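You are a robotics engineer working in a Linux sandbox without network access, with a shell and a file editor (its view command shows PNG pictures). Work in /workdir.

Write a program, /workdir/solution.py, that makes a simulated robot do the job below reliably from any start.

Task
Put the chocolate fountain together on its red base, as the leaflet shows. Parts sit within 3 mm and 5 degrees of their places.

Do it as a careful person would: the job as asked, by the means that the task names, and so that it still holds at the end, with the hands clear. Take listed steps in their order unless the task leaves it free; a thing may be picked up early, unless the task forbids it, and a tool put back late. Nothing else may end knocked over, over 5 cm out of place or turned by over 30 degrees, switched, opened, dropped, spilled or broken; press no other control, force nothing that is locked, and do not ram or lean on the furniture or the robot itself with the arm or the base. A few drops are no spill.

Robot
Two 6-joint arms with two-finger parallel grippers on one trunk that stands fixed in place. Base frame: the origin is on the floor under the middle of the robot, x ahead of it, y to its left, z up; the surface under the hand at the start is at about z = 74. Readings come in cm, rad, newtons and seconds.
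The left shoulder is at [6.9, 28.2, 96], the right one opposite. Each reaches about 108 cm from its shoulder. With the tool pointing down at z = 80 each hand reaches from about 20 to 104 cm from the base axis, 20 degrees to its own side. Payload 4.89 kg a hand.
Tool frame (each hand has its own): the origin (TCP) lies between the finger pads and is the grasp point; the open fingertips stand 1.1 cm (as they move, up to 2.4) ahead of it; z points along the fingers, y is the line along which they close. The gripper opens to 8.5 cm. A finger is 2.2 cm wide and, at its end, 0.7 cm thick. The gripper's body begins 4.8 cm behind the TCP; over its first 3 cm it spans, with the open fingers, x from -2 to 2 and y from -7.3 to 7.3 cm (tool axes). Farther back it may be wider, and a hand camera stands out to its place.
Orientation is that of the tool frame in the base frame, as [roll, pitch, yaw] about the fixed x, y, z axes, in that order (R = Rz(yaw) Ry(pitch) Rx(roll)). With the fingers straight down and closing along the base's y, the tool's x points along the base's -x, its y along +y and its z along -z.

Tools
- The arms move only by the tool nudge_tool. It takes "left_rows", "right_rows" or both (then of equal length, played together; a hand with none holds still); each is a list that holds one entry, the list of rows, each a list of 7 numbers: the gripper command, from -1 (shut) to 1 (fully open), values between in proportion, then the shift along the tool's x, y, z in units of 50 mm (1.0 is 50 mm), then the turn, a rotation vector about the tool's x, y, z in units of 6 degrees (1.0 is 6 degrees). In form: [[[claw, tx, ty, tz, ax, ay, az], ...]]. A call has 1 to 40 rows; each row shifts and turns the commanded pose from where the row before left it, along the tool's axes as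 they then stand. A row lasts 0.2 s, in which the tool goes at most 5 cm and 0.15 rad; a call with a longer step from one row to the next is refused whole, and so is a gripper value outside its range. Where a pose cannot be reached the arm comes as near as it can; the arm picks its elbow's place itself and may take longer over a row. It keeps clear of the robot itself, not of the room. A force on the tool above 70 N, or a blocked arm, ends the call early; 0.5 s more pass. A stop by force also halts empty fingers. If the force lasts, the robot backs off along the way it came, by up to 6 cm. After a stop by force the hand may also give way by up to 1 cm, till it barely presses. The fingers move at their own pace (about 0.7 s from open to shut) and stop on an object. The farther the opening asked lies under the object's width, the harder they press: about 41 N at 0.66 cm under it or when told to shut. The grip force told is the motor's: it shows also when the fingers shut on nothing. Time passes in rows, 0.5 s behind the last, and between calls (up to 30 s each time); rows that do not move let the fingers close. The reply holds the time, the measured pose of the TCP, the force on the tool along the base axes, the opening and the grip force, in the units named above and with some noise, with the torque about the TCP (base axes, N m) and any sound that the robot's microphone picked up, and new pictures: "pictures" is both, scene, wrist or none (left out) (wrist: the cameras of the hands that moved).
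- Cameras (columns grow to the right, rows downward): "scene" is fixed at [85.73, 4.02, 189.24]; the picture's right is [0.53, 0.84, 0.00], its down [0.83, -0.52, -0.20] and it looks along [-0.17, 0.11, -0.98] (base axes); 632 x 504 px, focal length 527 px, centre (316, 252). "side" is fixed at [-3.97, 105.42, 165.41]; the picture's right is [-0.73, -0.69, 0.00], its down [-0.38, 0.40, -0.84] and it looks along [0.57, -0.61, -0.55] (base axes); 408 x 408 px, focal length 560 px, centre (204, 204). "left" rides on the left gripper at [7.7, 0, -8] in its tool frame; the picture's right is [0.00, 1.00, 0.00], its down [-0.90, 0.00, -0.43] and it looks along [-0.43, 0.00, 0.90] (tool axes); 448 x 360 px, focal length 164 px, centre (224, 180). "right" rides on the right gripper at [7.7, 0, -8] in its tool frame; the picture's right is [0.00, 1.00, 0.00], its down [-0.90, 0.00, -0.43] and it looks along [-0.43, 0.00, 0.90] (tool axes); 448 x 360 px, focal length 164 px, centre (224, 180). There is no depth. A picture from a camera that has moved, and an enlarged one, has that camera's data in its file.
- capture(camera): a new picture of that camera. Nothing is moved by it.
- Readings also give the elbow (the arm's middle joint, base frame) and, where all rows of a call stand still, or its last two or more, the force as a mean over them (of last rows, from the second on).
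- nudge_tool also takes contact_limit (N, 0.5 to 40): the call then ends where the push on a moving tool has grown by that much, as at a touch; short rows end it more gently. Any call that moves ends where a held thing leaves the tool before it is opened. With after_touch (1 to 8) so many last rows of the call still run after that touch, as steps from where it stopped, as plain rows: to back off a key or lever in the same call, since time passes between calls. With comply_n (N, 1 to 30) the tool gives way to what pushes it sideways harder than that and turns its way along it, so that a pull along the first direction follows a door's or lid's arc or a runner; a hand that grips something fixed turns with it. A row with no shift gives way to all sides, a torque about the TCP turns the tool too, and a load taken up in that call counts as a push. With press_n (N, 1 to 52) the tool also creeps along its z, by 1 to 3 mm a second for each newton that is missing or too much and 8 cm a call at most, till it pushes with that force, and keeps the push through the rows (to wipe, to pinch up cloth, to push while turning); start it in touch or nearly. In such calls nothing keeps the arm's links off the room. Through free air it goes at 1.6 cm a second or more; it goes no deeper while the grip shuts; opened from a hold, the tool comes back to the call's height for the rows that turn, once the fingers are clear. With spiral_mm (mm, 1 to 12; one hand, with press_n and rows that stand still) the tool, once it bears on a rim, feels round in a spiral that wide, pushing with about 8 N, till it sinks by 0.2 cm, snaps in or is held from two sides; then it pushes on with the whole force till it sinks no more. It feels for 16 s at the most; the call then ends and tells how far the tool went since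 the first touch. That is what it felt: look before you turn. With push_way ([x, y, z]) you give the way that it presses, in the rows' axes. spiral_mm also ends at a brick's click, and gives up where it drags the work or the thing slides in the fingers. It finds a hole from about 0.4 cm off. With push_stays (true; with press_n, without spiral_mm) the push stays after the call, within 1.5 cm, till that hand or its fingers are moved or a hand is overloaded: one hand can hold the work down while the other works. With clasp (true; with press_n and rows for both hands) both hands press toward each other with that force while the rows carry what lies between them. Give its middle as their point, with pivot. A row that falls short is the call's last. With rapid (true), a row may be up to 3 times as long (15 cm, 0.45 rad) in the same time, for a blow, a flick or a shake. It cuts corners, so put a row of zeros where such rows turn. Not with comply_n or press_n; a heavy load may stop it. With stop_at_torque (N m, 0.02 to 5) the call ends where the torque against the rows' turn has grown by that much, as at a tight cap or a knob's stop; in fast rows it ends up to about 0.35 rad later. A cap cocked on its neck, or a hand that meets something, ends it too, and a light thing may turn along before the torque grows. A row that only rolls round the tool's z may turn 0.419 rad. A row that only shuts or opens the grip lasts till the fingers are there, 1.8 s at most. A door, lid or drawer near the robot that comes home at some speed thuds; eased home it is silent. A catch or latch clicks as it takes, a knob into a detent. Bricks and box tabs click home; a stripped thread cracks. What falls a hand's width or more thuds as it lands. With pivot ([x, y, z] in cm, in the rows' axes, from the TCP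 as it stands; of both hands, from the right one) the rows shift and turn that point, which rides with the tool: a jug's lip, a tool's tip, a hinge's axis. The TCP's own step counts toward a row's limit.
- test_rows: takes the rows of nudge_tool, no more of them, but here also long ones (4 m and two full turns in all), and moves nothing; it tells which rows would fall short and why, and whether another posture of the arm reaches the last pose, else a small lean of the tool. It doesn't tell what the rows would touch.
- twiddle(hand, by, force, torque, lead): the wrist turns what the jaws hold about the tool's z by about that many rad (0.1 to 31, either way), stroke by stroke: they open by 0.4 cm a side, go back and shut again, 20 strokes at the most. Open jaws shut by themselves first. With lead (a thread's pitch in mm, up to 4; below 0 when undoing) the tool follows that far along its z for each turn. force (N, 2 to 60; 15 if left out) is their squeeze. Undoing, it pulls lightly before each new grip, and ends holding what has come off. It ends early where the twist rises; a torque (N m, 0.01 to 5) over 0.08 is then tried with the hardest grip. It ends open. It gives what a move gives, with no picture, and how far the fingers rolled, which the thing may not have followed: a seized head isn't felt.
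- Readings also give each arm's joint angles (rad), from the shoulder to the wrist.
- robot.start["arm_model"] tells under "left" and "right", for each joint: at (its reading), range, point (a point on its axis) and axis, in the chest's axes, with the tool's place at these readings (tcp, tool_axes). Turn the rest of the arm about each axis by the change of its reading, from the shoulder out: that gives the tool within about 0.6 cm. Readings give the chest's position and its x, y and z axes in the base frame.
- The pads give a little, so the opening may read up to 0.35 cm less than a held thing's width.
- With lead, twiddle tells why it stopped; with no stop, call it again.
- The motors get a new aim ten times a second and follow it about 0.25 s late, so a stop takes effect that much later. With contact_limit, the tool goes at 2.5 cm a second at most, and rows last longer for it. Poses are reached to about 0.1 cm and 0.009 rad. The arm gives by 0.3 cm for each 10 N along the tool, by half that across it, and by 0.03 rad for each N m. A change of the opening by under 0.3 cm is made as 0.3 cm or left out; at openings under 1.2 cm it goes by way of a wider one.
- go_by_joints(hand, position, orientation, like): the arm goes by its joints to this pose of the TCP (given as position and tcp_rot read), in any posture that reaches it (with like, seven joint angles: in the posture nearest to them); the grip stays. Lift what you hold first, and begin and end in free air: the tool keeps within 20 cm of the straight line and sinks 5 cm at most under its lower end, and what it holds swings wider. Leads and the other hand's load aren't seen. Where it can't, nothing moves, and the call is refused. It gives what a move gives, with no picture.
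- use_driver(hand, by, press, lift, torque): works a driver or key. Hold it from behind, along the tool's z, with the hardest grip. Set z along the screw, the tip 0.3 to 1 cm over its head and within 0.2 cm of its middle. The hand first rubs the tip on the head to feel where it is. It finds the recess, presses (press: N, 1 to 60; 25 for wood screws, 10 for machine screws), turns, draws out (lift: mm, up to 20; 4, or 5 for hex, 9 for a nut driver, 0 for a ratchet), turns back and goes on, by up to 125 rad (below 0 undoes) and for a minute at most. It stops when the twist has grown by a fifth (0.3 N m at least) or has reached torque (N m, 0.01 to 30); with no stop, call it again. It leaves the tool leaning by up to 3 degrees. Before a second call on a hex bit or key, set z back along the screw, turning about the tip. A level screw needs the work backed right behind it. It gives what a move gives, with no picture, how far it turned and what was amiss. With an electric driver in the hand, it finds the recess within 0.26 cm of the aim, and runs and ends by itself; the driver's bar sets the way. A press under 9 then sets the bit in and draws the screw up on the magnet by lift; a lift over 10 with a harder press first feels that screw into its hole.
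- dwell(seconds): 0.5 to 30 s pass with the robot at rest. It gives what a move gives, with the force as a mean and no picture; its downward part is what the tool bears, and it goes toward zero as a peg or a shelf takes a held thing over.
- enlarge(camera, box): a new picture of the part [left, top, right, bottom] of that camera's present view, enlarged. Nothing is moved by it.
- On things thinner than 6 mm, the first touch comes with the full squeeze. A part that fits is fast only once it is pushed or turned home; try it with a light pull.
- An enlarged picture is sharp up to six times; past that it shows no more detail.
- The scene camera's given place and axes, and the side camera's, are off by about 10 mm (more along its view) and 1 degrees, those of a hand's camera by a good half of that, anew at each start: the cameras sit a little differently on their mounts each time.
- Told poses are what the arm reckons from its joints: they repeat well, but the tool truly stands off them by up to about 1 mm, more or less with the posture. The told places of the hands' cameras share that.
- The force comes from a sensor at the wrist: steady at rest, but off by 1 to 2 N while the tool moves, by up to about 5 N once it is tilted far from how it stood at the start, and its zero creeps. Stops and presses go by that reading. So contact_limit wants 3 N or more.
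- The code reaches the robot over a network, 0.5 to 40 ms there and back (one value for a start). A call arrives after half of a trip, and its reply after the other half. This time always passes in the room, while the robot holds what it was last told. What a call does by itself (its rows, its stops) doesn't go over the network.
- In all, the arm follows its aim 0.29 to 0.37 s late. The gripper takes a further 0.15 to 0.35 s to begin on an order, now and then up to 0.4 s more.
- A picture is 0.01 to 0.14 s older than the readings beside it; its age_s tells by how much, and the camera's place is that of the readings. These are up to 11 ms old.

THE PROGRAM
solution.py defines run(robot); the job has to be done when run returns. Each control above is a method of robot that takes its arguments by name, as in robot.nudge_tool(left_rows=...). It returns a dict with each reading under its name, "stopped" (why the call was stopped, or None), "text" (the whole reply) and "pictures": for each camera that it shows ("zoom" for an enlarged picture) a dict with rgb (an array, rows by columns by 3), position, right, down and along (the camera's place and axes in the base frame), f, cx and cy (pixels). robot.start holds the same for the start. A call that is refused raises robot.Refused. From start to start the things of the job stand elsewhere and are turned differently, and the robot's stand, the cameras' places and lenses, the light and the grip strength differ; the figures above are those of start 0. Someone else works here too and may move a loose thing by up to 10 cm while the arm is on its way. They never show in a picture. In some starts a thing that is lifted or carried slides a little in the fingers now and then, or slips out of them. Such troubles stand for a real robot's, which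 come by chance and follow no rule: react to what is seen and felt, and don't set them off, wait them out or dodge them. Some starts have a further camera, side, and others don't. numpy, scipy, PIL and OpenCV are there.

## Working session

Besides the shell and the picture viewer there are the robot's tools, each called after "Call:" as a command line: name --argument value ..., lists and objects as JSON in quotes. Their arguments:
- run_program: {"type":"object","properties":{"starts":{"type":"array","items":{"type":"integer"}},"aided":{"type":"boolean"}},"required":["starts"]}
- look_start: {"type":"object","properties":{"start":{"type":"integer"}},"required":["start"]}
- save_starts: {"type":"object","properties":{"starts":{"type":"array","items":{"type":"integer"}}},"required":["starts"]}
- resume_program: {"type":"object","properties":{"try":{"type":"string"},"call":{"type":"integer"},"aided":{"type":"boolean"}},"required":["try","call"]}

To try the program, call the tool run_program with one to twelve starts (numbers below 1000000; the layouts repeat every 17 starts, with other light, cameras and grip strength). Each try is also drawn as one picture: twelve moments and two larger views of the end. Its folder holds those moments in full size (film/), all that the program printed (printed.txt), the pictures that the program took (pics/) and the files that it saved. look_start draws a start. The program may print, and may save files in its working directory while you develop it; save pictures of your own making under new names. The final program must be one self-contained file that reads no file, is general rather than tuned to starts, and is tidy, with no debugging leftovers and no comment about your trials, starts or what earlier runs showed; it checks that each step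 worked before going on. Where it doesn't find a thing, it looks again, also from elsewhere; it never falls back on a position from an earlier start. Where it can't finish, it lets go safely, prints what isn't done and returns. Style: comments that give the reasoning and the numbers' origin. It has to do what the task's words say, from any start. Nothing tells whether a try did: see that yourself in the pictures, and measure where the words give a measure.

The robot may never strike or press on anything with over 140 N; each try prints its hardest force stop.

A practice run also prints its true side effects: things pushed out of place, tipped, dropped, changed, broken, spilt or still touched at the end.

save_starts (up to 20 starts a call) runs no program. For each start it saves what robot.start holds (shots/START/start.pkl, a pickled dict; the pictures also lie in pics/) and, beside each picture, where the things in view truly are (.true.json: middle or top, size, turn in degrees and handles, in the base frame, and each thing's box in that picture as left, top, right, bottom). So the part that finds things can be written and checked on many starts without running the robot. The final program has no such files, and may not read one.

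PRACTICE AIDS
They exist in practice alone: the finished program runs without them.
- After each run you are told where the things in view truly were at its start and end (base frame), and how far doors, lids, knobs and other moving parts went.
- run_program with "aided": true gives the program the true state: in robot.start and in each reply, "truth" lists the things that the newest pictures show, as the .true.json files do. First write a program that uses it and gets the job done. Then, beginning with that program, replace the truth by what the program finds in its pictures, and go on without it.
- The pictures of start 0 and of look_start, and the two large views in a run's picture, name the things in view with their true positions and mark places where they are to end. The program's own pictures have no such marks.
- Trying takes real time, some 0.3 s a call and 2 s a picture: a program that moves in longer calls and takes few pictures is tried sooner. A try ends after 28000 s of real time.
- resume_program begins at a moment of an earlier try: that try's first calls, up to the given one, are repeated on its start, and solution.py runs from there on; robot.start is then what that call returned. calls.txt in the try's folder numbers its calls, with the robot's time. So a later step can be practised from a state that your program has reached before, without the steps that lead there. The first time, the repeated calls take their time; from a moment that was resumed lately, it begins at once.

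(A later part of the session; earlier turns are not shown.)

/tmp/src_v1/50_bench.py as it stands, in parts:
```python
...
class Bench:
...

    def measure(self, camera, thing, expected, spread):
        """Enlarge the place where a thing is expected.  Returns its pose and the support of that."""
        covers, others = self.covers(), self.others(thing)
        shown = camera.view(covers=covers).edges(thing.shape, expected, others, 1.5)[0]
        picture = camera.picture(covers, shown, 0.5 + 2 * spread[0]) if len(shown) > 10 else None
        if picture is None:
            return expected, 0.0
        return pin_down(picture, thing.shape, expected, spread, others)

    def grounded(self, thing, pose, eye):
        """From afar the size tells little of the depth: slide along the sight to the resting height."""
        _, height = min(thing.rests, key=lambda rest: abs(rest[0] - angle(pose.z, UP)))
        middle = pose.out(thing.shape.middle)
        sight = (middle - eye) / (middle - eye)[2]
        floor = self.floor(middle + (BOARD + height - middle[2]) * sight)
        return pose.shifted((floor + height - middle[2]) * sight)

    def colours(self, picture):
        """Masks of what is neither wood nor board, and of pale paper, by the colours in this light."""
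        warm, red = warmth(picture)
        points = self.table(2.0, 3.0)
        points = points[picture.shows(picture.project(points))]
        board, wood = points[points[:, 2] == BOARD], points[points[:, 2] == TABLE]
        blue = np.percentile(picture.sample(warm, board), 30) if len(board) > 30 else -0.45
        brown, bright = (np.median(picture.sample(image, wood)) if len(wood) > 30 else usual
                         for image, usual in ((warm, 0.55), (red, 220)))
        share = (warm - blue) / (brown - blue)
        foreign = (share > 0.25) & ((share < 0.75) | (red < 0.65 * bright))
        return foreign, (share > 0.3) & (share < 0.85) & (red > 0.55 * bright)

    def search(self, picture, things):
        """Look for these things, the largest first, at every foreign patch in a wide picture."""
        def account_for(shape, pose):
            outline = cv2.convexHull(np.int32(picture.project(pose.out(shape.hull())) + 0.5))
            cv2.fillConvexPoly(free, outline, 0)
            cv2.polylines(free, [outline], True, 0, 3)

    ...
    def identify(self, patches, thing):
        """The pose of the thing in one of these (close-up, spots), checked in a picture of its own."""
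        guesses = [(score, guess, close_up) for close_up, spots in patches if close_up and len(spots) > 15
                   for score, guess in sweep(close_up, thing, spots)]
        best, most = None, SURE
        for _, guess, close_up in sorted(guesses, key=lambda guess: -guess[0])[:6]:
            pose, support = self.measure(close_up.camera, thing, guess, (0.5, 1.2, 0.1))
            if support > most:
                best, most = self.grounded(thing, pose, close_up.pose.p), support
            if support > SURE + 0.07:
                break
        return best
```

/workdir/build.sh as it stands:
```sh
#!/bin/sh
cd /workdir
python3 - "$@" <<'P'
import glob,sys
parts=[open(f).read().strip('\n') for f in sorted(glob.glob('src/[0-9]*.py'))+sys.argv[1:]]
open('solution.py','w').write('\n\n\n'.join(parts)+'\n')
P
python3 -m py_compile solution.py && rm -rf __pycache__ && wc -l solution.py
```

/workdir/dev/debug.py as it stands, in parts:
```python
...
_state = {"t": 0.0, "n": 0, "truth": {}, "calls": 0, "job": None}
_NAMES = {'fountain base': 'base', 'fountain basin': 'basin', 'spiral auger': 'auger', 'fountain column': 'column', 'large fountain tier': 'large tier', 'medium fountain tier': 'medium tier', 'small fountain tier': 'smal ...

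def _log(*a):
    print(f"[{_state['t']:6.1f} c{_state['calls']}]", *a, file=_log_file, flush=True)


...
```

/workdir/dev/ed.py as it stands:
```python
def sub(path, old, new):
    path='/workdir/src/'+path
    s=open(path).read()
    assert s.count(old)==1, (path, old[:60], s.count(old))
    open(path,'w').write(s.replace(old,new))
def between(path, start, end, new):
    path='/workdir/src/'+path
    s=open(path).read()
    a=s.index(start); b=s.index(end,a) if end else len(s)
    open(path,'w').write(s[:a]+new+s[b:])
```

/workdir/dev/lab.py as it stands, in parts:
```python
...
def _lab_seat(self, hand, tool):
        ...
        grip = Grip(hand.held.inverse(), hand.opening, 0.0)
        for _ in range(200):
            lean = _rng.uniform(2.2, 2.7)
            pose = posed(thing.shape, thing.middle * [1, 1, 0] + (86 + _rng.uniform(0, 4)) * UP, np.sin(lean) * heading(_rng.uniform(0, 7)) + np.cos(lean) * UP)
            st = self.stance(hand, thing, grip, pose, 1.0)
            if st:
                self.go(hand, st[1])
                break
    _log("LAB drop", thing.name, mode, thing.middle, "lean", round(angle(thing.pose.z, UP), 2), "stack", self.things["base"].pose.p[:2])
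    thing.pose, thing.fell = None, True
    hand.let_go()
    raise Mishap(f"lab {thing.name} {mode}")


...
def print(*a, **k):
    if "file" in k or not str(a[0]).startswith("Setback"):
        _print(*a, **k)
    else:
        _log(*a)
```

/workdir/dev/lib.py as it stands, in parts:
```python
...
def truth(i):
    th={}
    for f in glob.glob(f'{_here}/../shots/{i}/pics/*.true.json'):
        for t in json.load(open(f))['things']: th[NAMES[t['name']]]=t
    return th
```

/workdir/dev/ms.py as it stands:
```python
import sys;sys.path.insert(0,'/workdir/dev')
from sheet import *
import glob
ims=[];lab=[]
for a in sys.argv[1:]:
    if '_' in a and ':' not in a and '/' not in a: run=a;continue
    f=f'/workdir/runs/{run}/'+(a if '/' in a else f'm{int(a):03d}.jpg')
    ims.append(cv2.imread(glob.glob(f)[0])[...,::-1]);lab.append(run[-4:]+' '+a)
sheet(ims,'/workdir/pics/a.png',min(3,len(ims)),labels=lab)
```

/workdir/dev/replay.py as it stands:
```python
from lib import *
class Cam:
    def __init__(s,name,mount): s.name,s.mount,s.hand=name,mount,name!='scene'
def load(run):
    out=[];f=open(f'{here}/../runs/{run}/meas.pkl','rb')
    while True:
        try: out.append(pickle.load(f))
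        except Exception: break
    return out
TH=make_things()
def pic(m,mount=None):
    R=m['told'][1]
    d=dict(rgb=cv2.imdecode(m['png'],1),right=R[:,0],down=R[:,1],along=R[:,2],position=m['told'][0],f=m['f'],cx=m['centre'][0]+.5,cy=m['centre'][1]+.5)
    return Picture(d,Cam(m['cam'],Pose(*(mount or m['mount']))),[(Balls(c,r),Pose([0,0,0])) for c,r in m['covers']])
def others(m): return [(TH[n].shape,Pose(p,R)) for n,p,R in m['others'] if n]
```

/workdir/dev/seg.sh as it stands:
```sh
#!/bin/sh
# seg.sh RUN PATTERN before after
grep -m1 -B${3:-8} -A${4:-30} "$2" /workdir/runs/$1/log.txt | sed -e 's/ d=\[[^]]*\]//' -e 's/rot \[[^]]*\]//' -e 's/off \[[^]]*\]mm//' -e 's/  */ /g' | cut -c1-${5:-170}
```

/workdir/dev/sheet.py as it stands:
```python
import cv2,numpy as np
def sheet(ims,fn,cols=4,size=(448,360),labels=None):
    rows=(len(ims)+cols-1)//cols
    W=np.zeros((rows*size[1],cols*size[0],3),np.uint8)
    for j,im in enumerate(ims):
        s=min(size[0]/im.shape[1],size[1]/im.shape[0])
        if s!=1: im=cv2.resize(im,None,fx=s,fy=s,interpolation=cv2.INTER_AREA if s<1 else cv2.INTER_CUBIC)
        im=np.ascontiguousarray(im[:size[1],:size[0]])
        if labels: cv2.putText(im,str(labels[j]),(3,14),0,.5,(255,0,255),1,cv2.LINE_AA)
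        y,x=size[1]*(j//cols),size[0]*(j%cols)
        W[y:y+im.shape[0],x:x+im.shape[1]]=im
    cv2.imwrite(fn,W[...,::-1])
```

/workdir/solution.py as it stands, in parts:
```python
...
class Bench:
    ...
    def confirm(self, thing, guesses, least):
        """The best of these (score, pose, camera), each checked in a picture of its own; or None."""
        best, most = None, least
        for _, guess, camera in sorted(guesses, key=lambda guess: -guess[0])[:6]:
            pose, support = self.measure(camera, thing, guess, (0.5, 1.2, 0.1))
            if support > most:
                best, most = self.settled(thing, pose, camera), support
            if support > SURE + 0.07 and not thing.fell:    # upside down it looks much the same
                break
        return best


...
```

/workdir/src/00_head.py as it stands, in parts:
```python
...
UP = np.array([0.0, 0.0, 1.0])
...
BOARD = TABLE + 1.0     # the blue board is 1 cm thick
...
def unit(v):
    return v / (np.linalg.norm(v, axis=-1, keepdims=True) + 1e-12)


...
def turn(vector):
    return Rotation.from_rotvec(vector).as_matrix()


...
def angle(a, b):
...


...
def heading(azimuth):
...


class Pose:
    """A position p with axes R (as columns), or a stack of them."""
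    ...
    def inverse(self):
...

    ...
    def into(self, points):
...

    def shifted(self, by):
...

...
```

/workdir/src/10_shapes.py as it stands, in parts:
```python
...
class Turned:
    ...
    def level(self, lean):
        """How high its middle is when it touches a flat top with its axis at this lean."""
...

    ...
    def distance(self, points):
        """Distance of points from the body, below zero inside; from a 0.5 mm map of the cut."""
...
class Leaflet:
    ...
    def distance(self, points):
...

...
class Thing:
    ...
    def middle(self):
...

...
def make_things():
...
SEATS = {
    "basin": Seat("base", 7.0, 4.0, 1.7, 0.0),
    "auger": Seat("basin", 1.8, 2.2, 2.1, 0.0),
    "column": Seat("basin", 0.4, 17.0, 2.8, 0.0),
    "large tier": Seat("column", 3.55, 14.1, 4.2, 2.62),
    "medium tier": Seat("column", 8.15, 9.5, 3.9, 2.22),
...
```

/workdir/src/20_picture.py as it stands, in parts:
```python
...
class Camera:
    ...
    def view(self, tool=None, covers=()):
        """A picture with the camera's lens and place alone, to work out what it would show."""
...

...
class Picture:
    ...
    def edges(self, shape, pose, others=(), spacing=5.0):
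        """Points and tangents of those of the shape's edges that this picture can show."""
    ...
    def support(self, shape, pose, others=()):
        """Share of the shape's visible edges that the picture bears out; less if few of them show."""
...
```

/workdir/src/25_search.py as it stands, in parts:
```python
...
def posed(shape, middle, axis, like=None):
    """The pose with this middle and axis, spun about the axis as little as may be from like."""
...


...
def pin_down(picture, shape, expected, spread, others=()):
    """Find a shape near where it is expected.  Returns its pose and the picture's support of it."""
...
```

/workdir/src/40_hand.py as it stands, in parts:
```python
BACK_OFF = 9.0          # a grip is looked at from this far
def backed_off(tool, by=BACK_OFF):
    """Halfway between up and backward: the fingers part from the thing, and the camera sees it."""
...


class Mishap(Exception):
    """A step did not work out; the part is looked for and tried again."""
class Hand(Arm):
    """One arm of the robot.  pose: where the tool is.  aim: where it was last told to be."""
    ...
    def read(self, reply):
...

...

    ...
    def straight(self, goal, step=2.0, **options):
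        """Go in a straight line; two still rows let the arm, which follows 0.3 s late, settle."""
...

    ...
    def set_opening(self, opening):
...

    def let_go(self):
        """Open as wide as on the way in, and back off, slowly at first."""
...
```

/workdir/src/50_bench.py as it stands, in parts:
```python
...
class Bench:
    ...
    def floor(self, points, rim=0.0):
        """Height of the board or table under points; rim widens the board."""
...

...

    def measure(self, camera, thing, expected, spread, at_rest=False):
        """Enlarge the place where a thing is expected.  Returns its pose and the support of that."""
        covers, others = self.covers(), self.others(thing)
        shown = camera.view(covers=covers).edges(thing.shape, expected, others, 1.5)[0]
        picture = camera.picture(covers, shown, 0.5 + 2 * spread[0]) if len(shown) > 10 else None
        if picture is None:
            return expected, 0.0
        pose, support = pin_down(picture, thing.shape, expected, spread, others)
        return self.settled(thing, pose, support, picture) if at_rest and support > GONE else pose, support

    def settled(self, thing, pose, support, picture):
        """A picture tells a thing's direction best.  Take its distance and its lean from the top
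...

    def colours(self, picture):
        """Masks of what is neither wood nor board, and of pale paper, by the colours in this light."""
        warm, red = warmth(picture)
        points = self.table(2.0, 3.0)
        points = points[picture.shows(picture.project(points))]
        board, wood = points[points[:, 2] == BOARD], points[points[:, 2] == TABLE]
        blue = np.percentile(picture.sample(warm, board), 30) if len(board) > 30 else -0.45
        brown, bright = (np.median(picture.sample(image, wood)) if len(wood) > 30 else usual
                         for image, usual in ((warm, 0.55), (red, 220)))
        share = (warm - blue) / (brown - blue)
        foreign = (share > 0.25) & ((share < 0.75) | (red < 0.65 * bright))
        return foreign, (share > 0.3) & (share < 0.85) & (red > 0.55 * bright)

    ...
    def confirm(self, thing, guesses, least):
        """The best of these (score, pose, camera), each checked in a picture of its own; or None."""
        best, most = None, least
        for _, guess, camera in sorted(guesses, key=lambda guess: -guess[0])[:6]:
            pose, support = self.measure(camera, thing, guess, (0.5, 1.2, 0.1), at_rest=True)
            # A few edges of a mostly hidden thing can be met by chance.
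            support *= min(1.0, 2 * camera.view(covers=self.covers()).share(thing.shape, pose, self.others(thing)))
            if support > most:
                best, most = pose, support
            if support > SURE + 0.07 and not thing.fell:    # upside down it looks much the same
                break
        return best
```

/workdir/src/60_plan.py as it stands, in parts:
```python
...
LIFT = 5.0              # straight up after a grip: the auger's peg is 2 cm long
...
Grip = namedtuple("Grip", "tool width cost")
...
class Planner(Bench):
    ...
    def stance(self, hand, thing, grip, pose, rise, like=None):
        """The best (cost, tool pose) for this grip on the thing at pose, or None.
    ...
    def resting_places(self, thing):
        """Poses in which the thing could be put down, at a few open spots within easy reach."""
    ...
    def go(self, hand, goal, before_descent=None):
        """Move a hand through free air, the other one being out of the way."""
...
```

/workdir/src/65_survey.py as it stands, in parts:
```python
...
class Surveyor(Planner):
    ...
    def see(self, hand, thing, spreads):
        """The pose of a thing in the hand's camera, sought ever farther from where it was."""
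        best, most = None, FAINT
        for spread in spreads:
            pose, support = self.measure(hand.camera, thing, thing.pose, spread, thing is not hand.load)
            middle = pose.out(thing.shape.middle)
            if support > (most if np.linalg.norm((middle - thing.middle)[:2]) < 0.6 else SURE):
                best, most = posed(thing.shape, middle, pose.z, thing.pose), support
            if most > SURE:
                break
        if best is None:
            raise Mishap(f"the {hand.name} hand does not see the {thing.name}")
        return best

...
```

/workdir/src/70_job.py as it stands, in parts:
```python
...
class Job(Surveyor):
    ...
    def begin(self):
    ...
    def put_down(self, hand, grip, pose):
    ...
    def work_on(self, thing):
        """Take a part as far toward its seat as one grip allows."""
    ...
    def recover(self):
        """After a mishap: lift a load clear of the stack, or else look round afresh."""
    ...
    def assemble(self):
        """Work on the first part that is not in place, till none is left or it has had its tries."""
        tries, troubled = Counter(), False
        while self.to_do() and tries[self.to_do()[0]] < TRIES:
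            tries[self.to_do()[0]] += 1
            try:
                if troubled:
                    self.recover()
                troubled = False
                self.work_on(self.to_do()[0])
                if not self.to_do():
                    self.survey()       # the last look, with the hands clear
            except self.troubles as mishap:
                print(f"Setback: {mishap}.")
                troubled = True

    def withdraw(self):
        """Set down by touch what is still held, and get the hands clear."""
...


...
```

```bash
cd /workdir/dev && cat > t_rest.py <<'E'
from replay import *
import re
class B(Bench):
    def __init__(s): s.things=make_things()
    def others(s,*but): return s.oth
def board(i):
    t=truth(i%17).get('board')
    if not t: return None
    return Pose([*t['centre'][:2],74],turn(np.radians(t.get('turn',t.get('turned',t.get('yaw')))+90)*UP))
print(truth(0)['board'])
for d in sorted(glob.glob('../runs/009_*')+glob.glob('../runs/010_*')):
    run=d.split('/')[-1];i=int(run.split('start')[1]);b=B();b.board=board(i)
    if b.board is None: continue
    out=run
    for k,m in enumerate(load(run)):
        tr=m['truth']
        if m['cam']=='scene' or not tr or m['name'] not in SEATS or m['spread'][0]>1 or m['support']<.3: continue
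        T=b.things[m['name']];pose=Pose(*m['pose'])
        if tr['centre'][2]-T.shape.level(np.radians(tr['tilt']))>75.3+.6*(m['name']=='auger'): continue
        b.oth=others(m);p=pic(m);new=b.settled(T,pose,p.support(T.shape,pose,b.oth),p)
        e=[(np.linalg.norm(q.out(T.shape.middle)-tr['centre']),abs(np.degrees(angle(q.z,UP))-tr['tilt'])) for q in(pose,new)]
        if max(e[0][0],e[1][0])>.3 or max(e[0][1],e[1][1])>2.5 or new is pose: out+=f"\n   m{k+1} {m['name']} s{m['support']:.2f} tilt{tr['tilt']} {np.round(e,2).tolist()} {'KEPT'*(new is pose)}"
    print(out)
E
python3 t_rest.py
```

```text
{'name': 'blue fountain board', 'centre': [71.5, 10.0, 75.8], 'size': [84.0, 30.0, 3.6], 'yaw': -90.0, 'tilt': 0, 'foot_top_z': [74.0, 77.6], 'box': [0, 123, 305, 224]}
009_start19
   m42 auger s0.85 tilt0 [[0.13, 0.39], [0.71, 0.0]] 
   m44 basin s0.89 tilt0 [[0.1, 0.06], [0.1, 0.06]] KEPT
   m53 auger s0.73 tilt0 [[0.06, 0.09], [0.61, 0.04]] 
   m54 auger s0.80 tilt0 [[0.08, 0.12], [0.08, 0.12]] KEPT
009_start20
   m51 auger s0.76 tilt0 [[0.1, 0.1], [0.61, 0.03]] 
   m52 auger s0.86 tilt0 [[0.04, 0.18], [0.62, 0.07]] 
009_start22
   m53 auger s0.78 tilt0 [[0.1, 0.58], [0.62, 0.0]] 
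   m54 auger s0.82 tilt0 [[0.11, 0.06], [0.6, 0.05]] 
009_start28
   m51 auger s0.89 tilt0 [[0.17, 0.2], [0.62, 0.23]] 
   m52 auger s0.88 tilt0 [[0.11, 0.23], [0.6, 0.25]] 
   m61 column s0.63 tilt94 [[0.16, 0.18], [0.16, 0.18]] KEPT
009_start31
   m45 basin s0.87 tilt0 [[0.1, 0.04], [0.1, 0.04]] KEPT
   m53 auger s0.57 tilt0 [[0.14, 0.06], [0.62, 0.01]] 
   m54 auger s0.78 tilt0 [[0.11, 0.12], [0.11, 0.12]] KEPT
009_start32
   m52 auger s0.75 tilt0 [[0.14, 0.2], [0.68, 0.24]] 
   m53 auger s0.80 tilt0 [[0.06, 0.13], [0.62, 0.02]] 
   m61 column s0.60 tilt94 [[0.81, 4.43], [0.15, 0.04]] 
   m62 column s0.51 tilt94 [[0.54, 7.42], [0.54, 7.42]] KEPT
   m69 column s0.51 tilt94 [[0.7, 3.43], [0.7, 3.43]] KEPT
   m77 column s0.54 tilt94 [[0.65, 3.2], [0.14, 0.04]] 
010_start35
   m58 auger s0.83 tilt0 [[0.17, 0.09], [0.6, 0.01]] 
   m59 auger s0.85 tilt0 [[0.11, 0.12], [0.61, 0.07]] 
010_start38
   m69 auger s0.84 tilt0 [[0.07, 0.16], [0.65, 0.03]] 
   m70 auger s0.85 tilt0 [[0.12, 0.06], [0.12, 0.06]] KEPT
010_start40
   m55 auger s0.85 tilt0 [[0.1, 0.08], [0.61, 0.05]] 
   m56 auger s0.78 tilt0 [[0.17, 0.53], [0.62, 0.02]] 
010_start41
   m46 auger s0.86 tilt0 [[0.08, 0.08], [0.65, 0.02]] 
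   m57 auger s0.74 tilt0 [[0.23, 0.08], [0.23, 0.08]] KEPT
   m58 auger s0.85 tilt0 [[0.18, 0.06], [0.6, 0.03]] 
010_start42
   m46 auger s0.82 tilt0 [[0.07, 0.25], [0.82, 0.03]] 
   m57 auger s0.85 tilt0 [[0.26, 0.26], [0.6, 0.04]] 
   m58 auger s0.85 tilt0 [[0.16, 0.07], [0.6, 0.03]] 
   m107 crown s0.98 tilt17 [[0.31, 0.34], [0.31, 0.36]] 
010_start47
   m55 auger s0.80 tilt0 [[0.29, 0.11], [0.6, 0.04]] 
   m56 auger s0.83 tilt0 [[0.16, 0.16], [0.6, 0.13]] 
010_start49
   m55 auger s0.86 tilt0 [[0.16, 0.09], [0.67, 0.08]] 
   m56 auger s0.86 tilt0 [[0.19, 0.02], [0.64, 0.04]] 
   m65 column s0.76 tilt94 [[0.1, 0.26], [0.1, 0.26]] KEPT
   m68 column s0.65 tilt94 [[0.91, 4.42], [0.91, 4.42]] KEPT
010_start50
   m45 auger s0.83 tilt0 [[0.25, 0.45], [0.76, 0.04]] 
   m55 auger s0.64 tilt0 [[0.09, 0.09], [0.61, 0.03]] 
   m56 auger s0.75 tilt0 [[0.07, 0.14], [0.6, 0.11]] 
010_start66
   m67 auger s0.86 tilt0 [[0.2, 0.07], [0.64, 0.04]] 
   m68 auger s0.87 tilt0 [[0.14, 0.14], [0.63, 0.03]] 
   m80 column s0.62 tilt94 [[0.77, 3.63], [0.77, 3.63]] KEPT
```

```bash
cd /workdir/dev && python3 - <<'E'
from ed import *
between('50_bench.py','    def measure(','    def colours(','''    def measure(self, camera, thing, expected, spread):
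        """Enlarge the place where a thing is expected.  Returns its pose and the support of that."""
        covers, others = self.covers(), self.others(thing)
        shown = camera.view(covers=covers).edges(thing.shape, expected, others, 1.5)[0]
        picture = camera.picture(covers, shown, 0.5 + 2 * spread[0]) if len(shown) > 10 else None
        if picture is None:
            return expected, 0.0
        return pin_down(picture, thing.shape, expected, spread, others)

    def settled(self, thing, pose, camera):
        """A picture tells a thing's direction best; take its distance from the top that it rests on."""
        def slid(pose):
            hull = pose.out(shape.hull(24))
            return pose.shifted((self.floor(hull, -0.8) - hull[:, 2]).max() * sight / sight[2])

        shape, balls, lean = thing.shape, thing.shape.balls(), angle(pose.z, UP)
        rest = min(thing.rests, key=lambda rest: abs(rest - lean))
        sight, centres = pose.out(shape.middle) - camera.view().pose.p, pose.out(balls[:, :3])
        gap = min(((other.distance(place.into(centres)) - balls[:, 3]).min()
                   for other, place in self.others(thing)), default=np.inf)
        # The fixed camera tells a distance only to some 2 cm; there an odd lean has to show a prop.
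        propped = gap < 0.7 if camera.hand else gap < 2.5 and thing.fell and abs(rest - lean) > 0.15
        grounded = pose.out(shape.hull())[:, 2].min() < BOARD + 4 and not propped
        flat = abs(rest - lean) < 0.025
        if grounded:
            pose = slid(slid(pose))
            hull = pose.out(shape.hull(24))
            foot = hull[hull[:, 2] < hull[:, 2].min() + 1.2]
            # A ring shows its lean well, a long part does not.  Across the board's edge it may have any.
            flat |= shape.height > 8 and np.ptp([self.floor(foot, rim) for rim in (-0.5, 0.5)]) == 0
        if flat:
            pose = posed(shape, pose.out(shape.middle),
                         np.sin(rest) * unit(pose.z * [1, 1, 0]) + np.cos(rest) * UP, pose)
        return slid(pose) if grounded else pose

''')
sub('50_bench.py',''', (0.5, 1.2, 0.1), at_rest=True)''',''', (0.5, 1.2, 0.1))''')
sub('50_bench.py','''                best, most = pose, support
''','''                best, most = self.settled(thing, pose, camera), support
''')
sub('65_survey.py',''', spread, thing is not hand.load)''',''', spread)''')
sub('65_survey.py','''            raise Mishap(f"the {hand.name} hand does not see the {thing.name}")
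        return best''','''            raise Mishap(f"the {hand.name} hand does not see the {thing.name}")
        return best if thing is hand.load else self.settled(thing, best, hand.camera)''')
s=open('t_rest.py').read().replace("new=b.settled(T,pose,p.support(T.shape,pose,b.oth),p)","p.camera.view=lambda:p;new=b.settled(T,pose,p.camera)").replace(" or new is pose:",":").replace("print(truth(0)['board'])\n","").replace("    print(out)","    if '\\n' in out: print(out)")
open('t_rest.py','w').write(s)
E
python3 t_rest.py; (python3 t_survey.py 0 1 2 3 4 5 6 7 8 > s1.txt & python3 t_survey.py 9 10 11 12 13 14 15 16 > s2.txt; wait; cat s1.txt s2.txt | cut -d'|' -f2-)
```

```text
009_start28
   m61 column s0.63 tilt94 [[0.16, 0.18], [0.3, 0.03]] 
009_start32
   m61 column s0.60 tilt94 [[0.81, 4.43], [0.3, 0.03]] 
   m62 column s0.51 tilt94 [[0.54, 7.42], [0.17, 0.03]] 
   m69 column s0.51 tilt94 [[0.7, 3.43], [0.29, 0.03]] 
   m77 column s0.54 tilt94 [[0.65, 3.2], [0.24, 0.03]] 
010_start42
   m107 crown s0.98 tilt17 [[0.31, 0.34], [0.31, 0.34]] 
010_start49
   m68 column s0.65 tilt94 [[0.91, 4.42], [0.29, 0.03]] 
010_start66
   m80 column s0.62 tilt94 [[0.77, 3.63], [0.23, 0.03]] 
bas 84 |bas 71 |lar 83 |med 77 |sma 99 |col 95 |cro 89 |aug 79 11 16
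bas 86 |bas 87 |lar 99 |med 98 |sma 97 |col 96 |cro 82 |aug 72 11 17
bas 90 |bas 87 |lar 100 |med 93 |sma 98 |col 69 |cro 93 |aug 83 11 18
bas 83 |bas 65 |lar 99 |med 97 |sma 98 |col 70 |cro 89 |aug 80 8 14
bas 86 |bas 95 |lar 97 |med 96 |sma 96 |col 91 |cro 89 |aug 74 9 16
bas 87 |bas 77 |lar 89 |med 92 |sma 96 |col 75 |cro 88 |aug 73 9 15
bas 88 |bas 85 |lar 99 |med 100 |sma 94 |col 92 |cro 92 |aug 88 12 18
bas 85 |bas 79 |lar 84 |med 89 |sma 97 |col 86 |cro 89 |aug 71 9 16
bas 91 |bas 77 |lar 97 |med 99 |sma 83 |col 92 |cro 68 |aug 86 11 18
bas 89 |bas 86 |lar 99 |med 99 |sma 94 |col 88 |cro 95 |aug 81 11 15
bas 87 |bas 84 |lar 97 |med 96 |sma 94 |col 83 |cro 89 |aug 75 9 16
bas 85 |bas 84 |lar 98 |med 99 |sma 99 |col 79 |cro 93 |aug 83 10 16
bas 84 |bas 85 |lar 99 |med 98 |sma 93 |col 92 |cro 88 |aug 80 10 16
bas 86 |bas 88 |lar 98 |med 96 |sma 90 |col 90 |cro 96 |aug 76 12 19
bas 82 |bas 82 |lar 95 |med 96 |sma 86 |col 65 |cro 93 |aug 68 9 16
bas 86 |bas 70 |lar 98 |med 97 |sma 96 |col 89 |cro 88 |aug 83 10 14
bas 89 |bas 85 |lar 96 |med 96 |sma 80 |col 85 |cro 87 |aug 80 12 18
```

```bash
cd /workdir && grep -E " column s=" runs/012_start10[0457]/log.txt | sed -e 's/ d=\[[^]]*\]//' -e 's/  */ /g' -e 's/runs.012_//' | cut -c1-140 | awk '{split($0,a,"s=0."); if (substr(a[2],1,2)+0<72) print}' | head -30; python3 dev/ms.py 009_start32 61 62 69 010_start49 65 68 010_start66 80
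```

```text
start100/log.txt:[ 206.1 c131] m063 right column s=0.66 n=172 sp=0.6 mid=[ 95.32 -22.99 76.13] ax=[99.77 -2.45 -6.31]
start100/log.txt:[ 208.2 c133] m064 right column s=0.61 n=193 sp=0.25 mid=[ 95.38 -23.01 76.12] ax=[99.78 -2.44 -6.17]
start100/log.txt:[ 216.4 c138] m065 right column s=0.51 n=197 sp=0.25 mid=[ 95.43 -23.03 81.14] ax=[99.82 -2.36 -5.5 ]
start100/log.txt:[ 216.4 c139] m066 right column s=0.53 n=181 sp=0.5 mid=[ 95.43 -23.03 81.12] ax=[99.82 -2.4 -5.53]
start100/log.txt:[ 229.1 c142] m067 right column s=0.66 n=200 sp=0.25 mid=[ 68.99 -10.07 82.27] ax=[ 86.22 -50.05 -7.86]
start100/log.txt:[ 238.0 c148] m068 right column s=0.62 n=175 sp=0.6 mid=[69.39 -9.49 77.15] ax=[ 85.4 -51.66 -6.14]
start100/log.txt:[ 244.5 c151] m069 right column s=0.66 n=139 sp=0.6 mid=[69.34 -9.5 77.26] ax=[ 85.25 -51.85 -6.56]
start104/log.txt:[ 247.8 c164] m074 right column s=0.71 n=187 sp=0.25 mid=[68.39 3.18 91.16] ax=[ -0.58 -0.12 100. ]
start107/log.txt:[ 87.1 c71] m042 scene column s=0.69 n=243 sp=0.5 mid=[ 95.92 -26.15 75.95] ax=[99.73 -1.71 -7.16]
start107/log.txt:[ 262.0 c160] m075 right column s=0.68 n=148 sp=0.6 mid=[ 69.38 -13.17 77. ] ax=[ 86.18 -50.25 -6.96]
start107/log.txt:[ 509.1 c307] m129 left column s=1.00 n=66 sp=0.15 mid=[66.69 9.88 91.33] ax=[ -0.01 0. 100. ]
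```

View /workdir/pics/a.png

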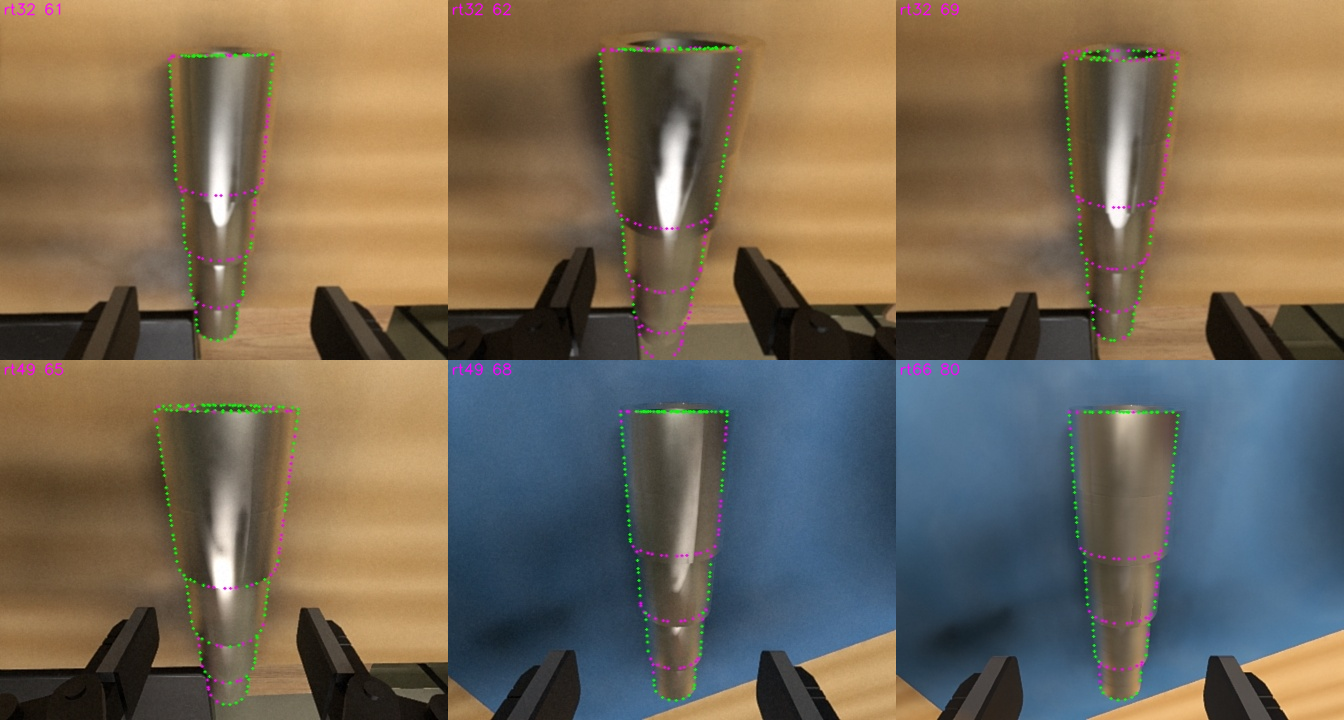

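```bash
cd /workdir/dev && cat > t_col2.py <<'E'
from replay import *
sh=TH['column'].shape
class Column(Turned):
    def edges(self, eye, step):
        points, tangents = super().edges(eye, step)
        steps = (np.abs(tangents[:, 2]) < 0.5) & (points[:, 2] > max(eye[2], 5.0)) & (points[:, 2] < 15.0)
        return points[~steps], tangents[~steps]
sh2=Column(sh.outline);R=[]
for d in sorted(glob.glob('../runs/009_*')+glob.glob('../runs/010_*')):
    run=d.split('/')[-1]
    for k,m in enumerate(load(run)):
        tr=m['truth']
        if m['name']!='column' or not tr or tr['tilt']<60: continue
        p=pic(m);row=[m['support'],np.linalg.norm(Pose(*m['pose']).out(sh.middle)-tr['centre'])]
        for s in(sh,sh2):
            pose,su=pin_down(p,s,Pose(*m['expected']),m['spread'],others(m));row+=[su,np.linalg.norm(pose.out(sh.middle)-tr['centre'])]
        print(run,k+1,m['cam'],np.round(row,2))
E
python3 t_col2.py
```

```text
009_start19 6 scene [0.77 2.19 0.77 2.03 0.8  2.16]
009_start19 52 right [0.65 0.1  0.65 0.1  0.65 0.08]
009_start19 62 right [0.78 0.12 0.79 0.12 0.8  0.12]
009_start19 63 right [0.8  0.11 0.8  0.11 0.8  0.12]
009_start19 64 right [0.84 0.13 0.85 0.13 0.83 0.14]
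009_start20 6 scene [0.83 1.13 0.83 1.13 0.77 1.04]
009_start20 60 right [0.8  0.16 0.81 0.16 0.83 0.17]
009_start20 61 right [0.88 0.17 0.89 0.17 0.93 0.16]
009_start20 62 right [0.91 0.15 0.92 0.15 0.94 0.16]
009_start22 6 scene [0.71 2.1  0.71 2.1  0.71 2.11]
009_start22 65 right [0.71 0.1  0.72 0.1  0.79 0.1 ]
009_start22 66 right [0.69 0.13 0.69 0.13 0.71 0.13]
009_start22 67 right [0.65 0.04 0.64 0.04 0.66 0.05]
009_start22 69 right [0.78 0.04 0.78 0.04 0.83 0.07]
009_start22 70 right [0.68 0.12 0.68 0.12 0.68 0.85]
009_start22 71 right [0.7  0.04 0.71 0.04 0.71 0.04]
009_start22 72 right [0.74 0.05 0.74 0.05 0.81 0.19]
009_start22 73 right [0.88 0.06 0.89 0.06 0.88 0.08]
009_start28 6 scene [0.85 1.09 0.83 1.09 0.87 1.1 ]
009_start28 60 right [0.66 0.22 0.66 0.22 0.72 0.08]
009_start28 61 right [0.63 0.16 0.62 0.16 0.62 0.17]
009_start28 62 right [0.63 0.15 0.63 0.15 0.66 0.16]
009_start28 63 right [0.7  0.16 0.7  0.16 0.71 0.17]
009_start28 64 right [0.66 0.24 0.66 0.24 0.65 0.06]
009_start28 65 right [0.68 0.16 0.69 0.16 0.72 0.21]
009_start28 66 right [0.74 0.15 0.77 0.15 0.75 0.15]
009_start28 67 right [0.91 0.1  0.92 0.1  0.99 0.15]
009_start31 6 scene [0.69 2.79 0.69 2.79 0.67 2.75]
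009_start31 42 scene [0.67 0.32 0.67 0.32 0.69 0.31]
009_start31 62 right [0.71 0.07 0.73 0.07 0.74 0.06]
009_start31 63 right [0.69 0.07 0.7  0.07 0.75 0.12]
009_start31 64 right [0.74 0.1  0.75 0.1  0.74 0.1 ]
009_start32 6 scene [ 0.39 73.38  0.37 73.38  0.37 73.38]
009_start32 7 scene [0.63 2.17 0.63 2.17 0.72 2.54]
009_start32 61 right [0.6  0.81 0.61 0.07 0.72 0.81]
009_start32 62 right [0.51 0.54 0.48 0.54 0.57 0.69]
009_start32 67 scene [0.61 0.91 0.62 0.91 0.69 0.92]
009_start32 69 right [0.51 0.7  0.52 0.7  0.62 0.71]
009_start32 70 right [0.53 1.05 0.52 1.05 0.66 1.44]
009_start32 75 scene [0.62 0.9  0.62 0.9  0.67 0.91]
009_start32 77 right [0.54 0.65 0.54 0.65 0.66 0.65]
009_start32 78 right [0.6  1.36 0.59 1.36 0.75 1.38]
009_start32 83 scene [0.67 1.45 0.67 1.45 0.73 1.46]
009_start32 89 scene [0.66 1.47 0.66 1.47 0.66 1.42]
009_start32 95 scene [0.67 1.44 0.67 1.44 0.69 1.35]
009_start32 101 scene [0.64 1.45 0.64 1.45 0.68 1.32]
009_start32 107 scene [0.65 1.46 0.65 1.46 0.66 1.43]
009_start32 113 scene [0.67 1.44 0.67 1.44 0.7  1.34]
009_start32 119 scene [0.66 1.45 0.66 1.45 0.68 1.36]
010_start49 42 scene [ 0.33 71.47  0.32 71.49  0.32 71.49]
010_start49 43 scene [0.85 0.66 0.86 0.11 0.9  0.55]
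010_start49 64 right [0.69 0.1  0.68 0.11 0.73 0.11]
010_start49 65 right [0.76 0.1  0.74 0.1  0.77 0.11]
010_start49 66 right [0.72 0.11 0.71 0.11 0.82 0.15]
010_start49 67 right [0.88 0.1  0.88 0.1  0.98 0.13]
010_start49 68 right [0.65 0.91 0.58 0.85 0.78 0.86]
010_start49 69 right [0.63 0.15 0.65 0.15 0.69 0.15]
010_start49 70 right [0.69 0.16 0.71 0.16 0.72 0.21]
010_start49 71 right [0.83 0.01 0.85 0.01 0.89 0.01]
010_start66 42 scene [ 0.44 72.22  0.45 72.22  0.45 72.22]
010_start66 43 scene [0.74 1.15 0.74 1.15 0.78 1.64]
010_start66 54 scene [0.74 1.04 0.74 1.04 0.75 1.  ]
010_start66 76 right [0.77 0.1  0.77 0.1  0.84 0.16]
010_start66 77 right [0.74 0.08 0.72 0.07 0.8  0.1 ]
010_start66 78 right [0.73 0.04 0.74 0.04 0.83 0.05]
010_start66 79 right [0.86 0.05 0.86 0.05 0.97 0.06]
010_start66 80 right [0.62 0.77 0.6  0.77 0.79 0.77]
010_start66 81 right [0.69 0.1  0.7  0.1  0.71 0.1 ]
010_start66 82 right [0.84 0.11 0.87 0.11 0.86 0.12]
010_start66 83 right [0.85 0.09 0.88 0.09 0.96 0.05]
```

```bash
cd /workdir && cat > dev/lab2.py <<'E'
# ---- righting lab: overturns the ring parts on purpose
_rng = np.random.default_rng()
_lab = {"flipped": set(), "done": set(), "n": 0}
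_H = {"large tier": 10.95, "medium tier": 15.55, "small tier": 19.85, "crown": 23.9}


def _peek(job, thing, tag, near):
    p = job.scene.picture([], near[None], 11.0)
    _lab["n"] += 1
    cv2.imwrite(f"p{_lab['n']:03d}.jpg", p.rgb[..., ::-1])
    tr = _state["truth"].get(thing.name)
    _log(f"PEEK p{_lab['n']:03d}", tag, thing.name, tr and (tr["centre"], tr["tilt"]))


def _lab_let_go(self):
    job, thing = _state["job"], self.load
    watch = thing is not None and thing.pose is not None
    near = watch and thing.middle
    self.load = None
    if watch:
        _log("RELEASE pinch in thing", thing.pose.into(self.pose.p), "height over middle", round(self.pose.p[2] - thing.middle[2], 1), "tool z", self.pose.z, "y", self.pose.R[:, 1], "axis", thing.pose.z)
        _peek(job, thing, "held", near)
    self.set_opening(self.gape)
    if watch:
        _peek(job, thing, "opened", near)
    self.straight(backed_off(self.aim, 2.0), 0.7)
    if watch:
        _peek(job, thing, "2cm", near)
    self.straight(backed_off(self.aim, BACK_OFF - 2.0))
    if watch:
        _peek(job, thing, "off", near)


Hand.let_go = _lab_let_go


def _lab_seat(self, hand, tool):
    thing = hand.load
    grip = Grip(hand.held.inverse(), hand.opening, 0.0)
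    if thing.name in _lab["flipped"]:
        _lab["done"].add(thing.name)
        pose = next(p for p in self.resting_places(thing) if self.stance(hand, thing, grip, p, LIFT))
        return self.put_down(hand, grip, pose)
    _lab["flipped"].add(thing.name)
    for _ in range(300):
        lean = _rng.uniform(2.0, 2.7)
        pose = posed(thing.shape, thing.middle * [1, 1, 0] + [_rng.normal() * 3, _rng.normal() * 3, 84 + _rng.uniform(0, 4)], np.sin(lean) * heading(_rng.uniform(0, 7)) + np.cos(lean) * UP)
        st = self.stance(hand, thing, grip, pose, 1.0)
        if st:
            self.go(hand, st[1])
            break
    _log("LAB drop", thing.name, thing.middle, "lean", round(angle(thing.pose.z, UP), 2))
    thing.pose, thing.fell = None, True
    hand.let_go()
    raise Mishap("lab drop")


Job.seat = _lab_seat
Job.seat_of = lambda self, thing: Pose(self.things["base"].pose.p + _H[thing.name] * UP)


def _lab_assemble(self):
    self.begin()
    for name in _rng.permutation(list(_H))[:3]:
        thing, troubled, n = self.things[name], False, 0
        self.setbacks = 0
        while name not in _lab["done"] and n < 7:
            n += 1
            try:
                if troubled:
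                    self.recover()
                troubled = False
                self.work_on(thing)
            except self.troubles as mishap:
                _log("Setback:", mishap)
                troubled = True
        print(name, "RIGHTED" if name in _lab["done"] else "GAVE UP", n, end="; ")
        _log("LAB end", name, name in _lab["done"], n)
        self.withdraw()
        thing.fell = False
    print()


Job.assemble = _lab_assemble
Job.to_do = lambda self: []
E
./build.sh dev/debug.py dev/lab2.py
```

```text
2123 solution.py
```

Call:
run_program --starts '[112,113,114,115,116,117]' --aided true

```text
start 112: the program ran to its end; ended at 937 s after 786 calls; force stops 0; side effects: none; picture: runs/013_start112/film.png
truly, at the start (base frame, cm): fountain base middle [68.6, 9.8, 80.5], turned -82.0 degrees; fountain basin middle [64.9, -11.6, 76.6], turned 7.0 degrees; spiral auger middle [59.0, -25.0, 83.4], turned -90.0 degrees; fountain column middle [80.3, -21.8, 83.8], turned -93.0 degrees; large fountain tier middle [72.4, 28.3, 77.2], turned 80.0 degrees; medium fountain tier middle [60.5, 43.5, 77.0], turned -90.0 degrees; small fountain tier middle [48.7, 28.5, 76.4], turned -142.0 degrees; fountain crown middle [74.5, 45.0, 76.7], turned -90.0 degrees
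truly, at the end (base frame, cm): fountain base middle [68.6, 9.8, 80.5], turned -81.0 degrees; fountain basin middle [64.9, -11.6, 76.6], turned 7.0 degrees; spiral auger middle [59.0, -25.0, 83.4], turned -90.0 degrees; fountain column middle [80.3, -21.8, 83.8], turned -93.0 degrees; large fountain tier middle [72.4, 28.3, 77.2], turned 80.0 degrees; medium fountain tier middle [61.6, 46.9, 78.0], turned -128.0 degrees; small fountain tier middle [57.8, 36.6, 76.8], turned 139.0 degrees; fountain crown middle [81.1, 40.8, 77.3], turned 53.0 degrees
small tier GAVE UP 7; medium tier GAVE UP 7; crown GAVE UP 7; 
The fountain is put together.

start 113: the program ran to its end; ended at 281 s after 198 calls; force stops 0; side effects: fountain crown is still touched; picture: runs/013_start113/film.png
truly, at the start (base frame, cm): fountain base middle [70.8, 12.7, 80.5], turned -173.0 degrees; fountain basin middle [68.5, -6.5, 76.6], turned -90.0 degrees; spiral auger middle [59.0, -20.0, 83.4], turned -90.0 degrees; fountain column middle [96.5, -7.5, 76.2], turned 72.0 degrees; large fountain tier middle [72.0, 35.0, 77.2], turned -90.0 degrees; medium fountain tier middle [60.5, 48.5, 77.0], turned -90.0 degrees; small fountain tier middle [55.0, 26.1, 76.8], turned -108.0 degrees; fountain crown middle [75.3, 53.0, 76.7], turned 51.0 degrees; fountain leaflet middle [93.0, 44.0, 87.3], turned -90.0 degrees; blue fountain board middle [66.5, 15.0, 75.8], turned -90.0 degrees
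truly, at the end (base frame, cm): fountain base middle [70.8, 12.7, 80.5], turned -172.0 degrees; fountain basin middle [68.5, -6.5, 76.6], turned -90.0 degrees; spiral auger middle [59.0, -20.0, 83.4], turned -90.0 degrees; fountain column middle [96.5, -7.5, 76.2], turned 72.0 degrees; large fountain tier middle [72.0, 35.0, 77.2], turned -90.0 degrees; medium fountain tier middle [60.5, 48.5, 77.0], turned -90.0 degrees; small fountain tier middle [61.5, 23.4, 76.8], turned 105.0 degrees; fountain crown middle [80.6, 44.7, 82.2], turned -98.0 degrees; fountain leaflet middle [93.0, 44.0, 87.3], turned -90.0 degrees; blue fountain board middle [66.5, 15.0, 75.8], turned -90.0 degrees
small tier RIGHTED 2; CRASH
st):
  File "solution.py", line 1985, in run
    _run(_Spy(robot))
    ~~~~^^^^^^^^^^^^^
  File "solution.py", line 1855, in run
    job.assemble()
    ~~~~~~~~~~~~^^
  File "solution.py", line 2111, in _lab_assemble
    self.work_on(thing)
    ~~~~~~~~~~~~^^^^^^^
  File "solution.py", line 2014, in dumped
    return f(self, *a, **k)
  File "solution.py", line 1810, in work_on
    self.seat(hand, stance[1])
    ~~~~~~~~~^^^^^^^^^^^^^^^^^
  File "solution.py", line 2080, in _lab_seat
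    pose = next(p for p in self.resting_places(thing) if self.stance(hand, thing, grip, p, LIFT))
StopIteration

start 114: the program ran to its end; ended at 877 s after 552 calls; force stops 0; side effects: none; picture: runs/013_start114/film.png
truly, at the start (base frame, cm): fountain base middle [84.0, 1.4, 80.5], turned -86.0 degrees; fountain basin middle [73.4, -20.7, 76.6], turned 166.0 degrees; spiral auger middle [69.0, -35.0, 83.4], turned -90.0 degrees; fountain column middle [90.0, -37.3, 83.8], turned -123.0 degrees; large fountain tier middle [82.0, 20.0, 77.2], turned -90.0 degrees; medium fountain tier middle [73.1, 37.5, 77.0], turned -83.0 degrees; small fountain tier middle [60.4, 18.3, 76.7], turned 18.0 degrees; fountain crown middle [88.4, 38.0, 76.7], turned -161.0 degrees; blue fountain board middle [76.5, 0.0, 75.8], turned -90.0 degrees
truly, at the end (base frame, cm): fountain base middle [84.0, 1.4, 80.5], turned -86.0 degrees; fountain basin middle [73.4, -20.7, 76.6], turned 166.0 degrees; spiral auger middle [69.0, -35.0, 83.4], turned -90.0 degrees; fountain column middle [90.0, -37.3, 83.8], turned -123.0 degrees; large fountain tier middle [49.4, -12.1, 76.2], turned 77.0 degrees; medium fountain tier middle [44.6, 34.5, 76.0], turned -36.0 degrees; small fountain tier middle [60.4, 18.3, 76.7], turned 18.0 degrees; fountain crown middle [46.4, 6.0, 75.7], turned -96.0 degrees
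crown RIGHTED 2; medium tier GAVE UP 7; large tier RIGHTED 4; 
The fountain is put together.

start 115: the program ran to its end; ended at 544 s after 347 calls; force stops 0; side effects: none; picture: runs/013_start115/film.png
truly, at the start (base frame, cm): fountain base middle [72.2, 4.0, 80.5], turned 87.0 degrees; fountain basin middle [78.5, -16.5, 76.6], turned -90.0 degrees; spiral auger middle [69.0, -30.0, 83.4], turned -90.0 degrees; fountain column middle [83.1, -34.6, 83.8], turned 97.0 degrees; large fountain tier middle [82.0, 25.0, 77.2], turned -90.0 degrees; medium fountain tier middle [70.5, 38.5, 77.0], turned -90.0 degrees; small fountain tier middle [65.0, 19.3, 76.8], turned -68.0 degrees; fountain crown middle [80.4, 44.7, 76.7], turned 5.0 degrees; blue fountain board middle [76.5, 5.0, 75.8], turned -90.0 degrees
truly, at the end (base frame, cm): fountain base middle [72.2, 4.0, 80.5], turned 87.0 degrees; fountain basin middle [78.5, -16.5, 76.6], turned -90.0 degrees; spiral auger middle [69.0, -30.0, 83.4], turned -90.0 degrees; fountain column middle [83.1, -34.6, 83.8], turned 97.0 degrees; large fountain tier middle [49.4, 4.6, 76.2], turned 159.0 degrees; medium fountain tier middle [70.5, 38.5, 77.0], turned -90.0 degrees; small fountain tier middle [49.4, 40.6, 75.9], turned -44.0 degrees; fountain crown middle [46.3, 22.6, 75.7], turned -178.0 degrees
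crown RIGHTED 2; large tier RIGHTED 4; small tier RIGHTED 2; 
The fountain is put together.

start 116: the program ran to its end; ended at 820 s after 599 calls; force stops 0; side effects: fountain small is still touched; picture: runs/013_start116/film.png
truly, at the start (base frame, cm): fountain base middle [69.8, 11.1, 80.5], turned 9.0 degrees; fountain basin middle [70.8, -10.0, 76.6], turned -5.0 degrees; spiral auger middle [59.0, -25.0, 83.4], turned -90.0 degrees; fountain column middle [78.4, -44.8, 76.3], turned 176.0 degrees; large fountain tier middle [72.0, 30.0, 77.2], turned -90.0 degrees; medium fountain tier middle [61.5, 47.0, 77.0], turned -32.0 degrees; small fountain tier middle [53.0, 27.4, 76.8], turned 167.0 degrees; fountain crown middle [77.9, 42.0, 76.7], turned -119.0 degrees
truly, at the end (base frame, cm): fountain base middle [69.8, 11.1, 80.5], turned 9.0 degrees; fountain basin middle [70.8, -10.0, 76.6], turned -5.0 degrees; spiral auger middle [59.0, -25.0, 83.4], turned -90.0 degrees; fountain column middle [78.4, -44.8, 76.3], turned 176.0 degrees; large fountain tier middle [69.4, 27.8, 77.2], turned 70.0 degrees; medium fountain tier middle [61.5, 40.0, 77.0], turned 1.0 degrees; small fountain tier middle [47.1, 30.9, 80.9], turned -63.0 degrees; fountain crown middle [77.9, 42.0, 76.7], turned -119.0 degrees; blue fountain board middle [66.5, 10.0, 75.8], turned -90.0 degrees
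medium tier RIGHTED 6; large tier RIGHTED 5; CRASH
st):
  File "solution.py", line 1985, in run
    _run(_Spy(robot))
    ~~~~^^^^^^^^^^^^^
  File "solution.py", line 1855, in run
    job.assemble()
    ~~~~~~~~~~~~^^
  File "solution.py", line 2111, in _lab_assemble
    self.work_on(thing)
    ~~~~~~~~~~~~^^^^^^^
  File "solution.py", line 2014, in dumped
    return f(self, *a, **k)
  File "solution.py", line 1810, in work_on
    self.seat(hand, stance[1])
    ~~~~~~~~~^^^^^^^^^^^^^^^^^
  File "solution.py", line 2080, in _lab_seat
    pose = next(p for p in self.resting_places(thing) if self.stance(hand, thing, grip, p, LIFT))
StopIteration

start 117: the program ran to its end; ended at 439 s after 305 calls; force stops 0; side effects: fountain small is still touched; picture: runs/013_start117/film.png
truly, at the start (base frame, cm): fountain base middle [69.9, 12.6, 80.5], turned -116.0 degrees; fountain basin middle [67.9, -10.5, 76.6], turned -91.0 degrees; spiral auger middle [58.1, -23.9, 83.4], turned -91.0 degrees; fountain column middle [95.3, -23.0, 76.2], turned 89.0 degrees; large fountain tier middle [72.0, 30.9, 77.2], turned -91.0 degrees; medium fountain tier middle [60.7, 44.6, 77.0], turned -91.0 degrees; small fountain tier middle [55.1, 30.1, 76.8], turned -178.0 degrees; fountain crown middle [72.6, 46.0, 76.7], turned -56.0 degrees; blue fountain board middle [66.2, 11.0, 75.8], turned -91.0 degrees; fountain leaflet middle [93.6, 38.9, 87.3], turned -89.0 degrees
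truly, at the end (base frame, cm): fountain base middle [69.9, 12.6, 80.5], turned -116.0 degrees; fountain basin middle [67.9, -10.5, 76.6], turned -91.0 degrees; spiral auger middle [58.1, -23.9, 83.4], turned -91.0 degrees; fountain column middle [95.3, -23.0, 76.2], turned 89.0 degrees; large fountain tier middle [69.7, 31.9, 77.2], turned 112.0 degrees; medium fountain tier middle [60.7, 44.6, 77.0], turned -91.0 degrees; small fountain tier middle [49.3, 26.1, 81.5], turned 93.0 degrees; fountain crown middle [72.4, 46.1, 76.7], turned -56.0 degrees; blue fountain board middle [66.2, 11.0, 75.8], turned -91.0 degrees
large tier RIGHTED 5; CRASH
st):
  File "solution.py", line 1985, in run
    _run(_Spy(robot))
    ~~~~^^^^^^^^^^^^^
  File "solution.py", line 1855, in run
    job.assemble()
    ~~~~~~~~~~~~^^
  File "solution.py", line 2111, in _lab_assemble
    self.work_on(thing)
    ~~~~~~~~~~~~^^^^^^^
  File "solution.py", line 2014, in dumped
    return f(self, *a, **k)
  File "solution.py", line 1810, in work_on
    self.seat(hand, stance[1])
    ~~~~~~~~~^^^^^^^^^^^^^^^^^
  File "solution.py", line 2080, in _lab_seat
    pose = next(p for p in self.resting_places(thing) if self.stance(hand, thing, grip, p, LIFT))
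StopIteration
```

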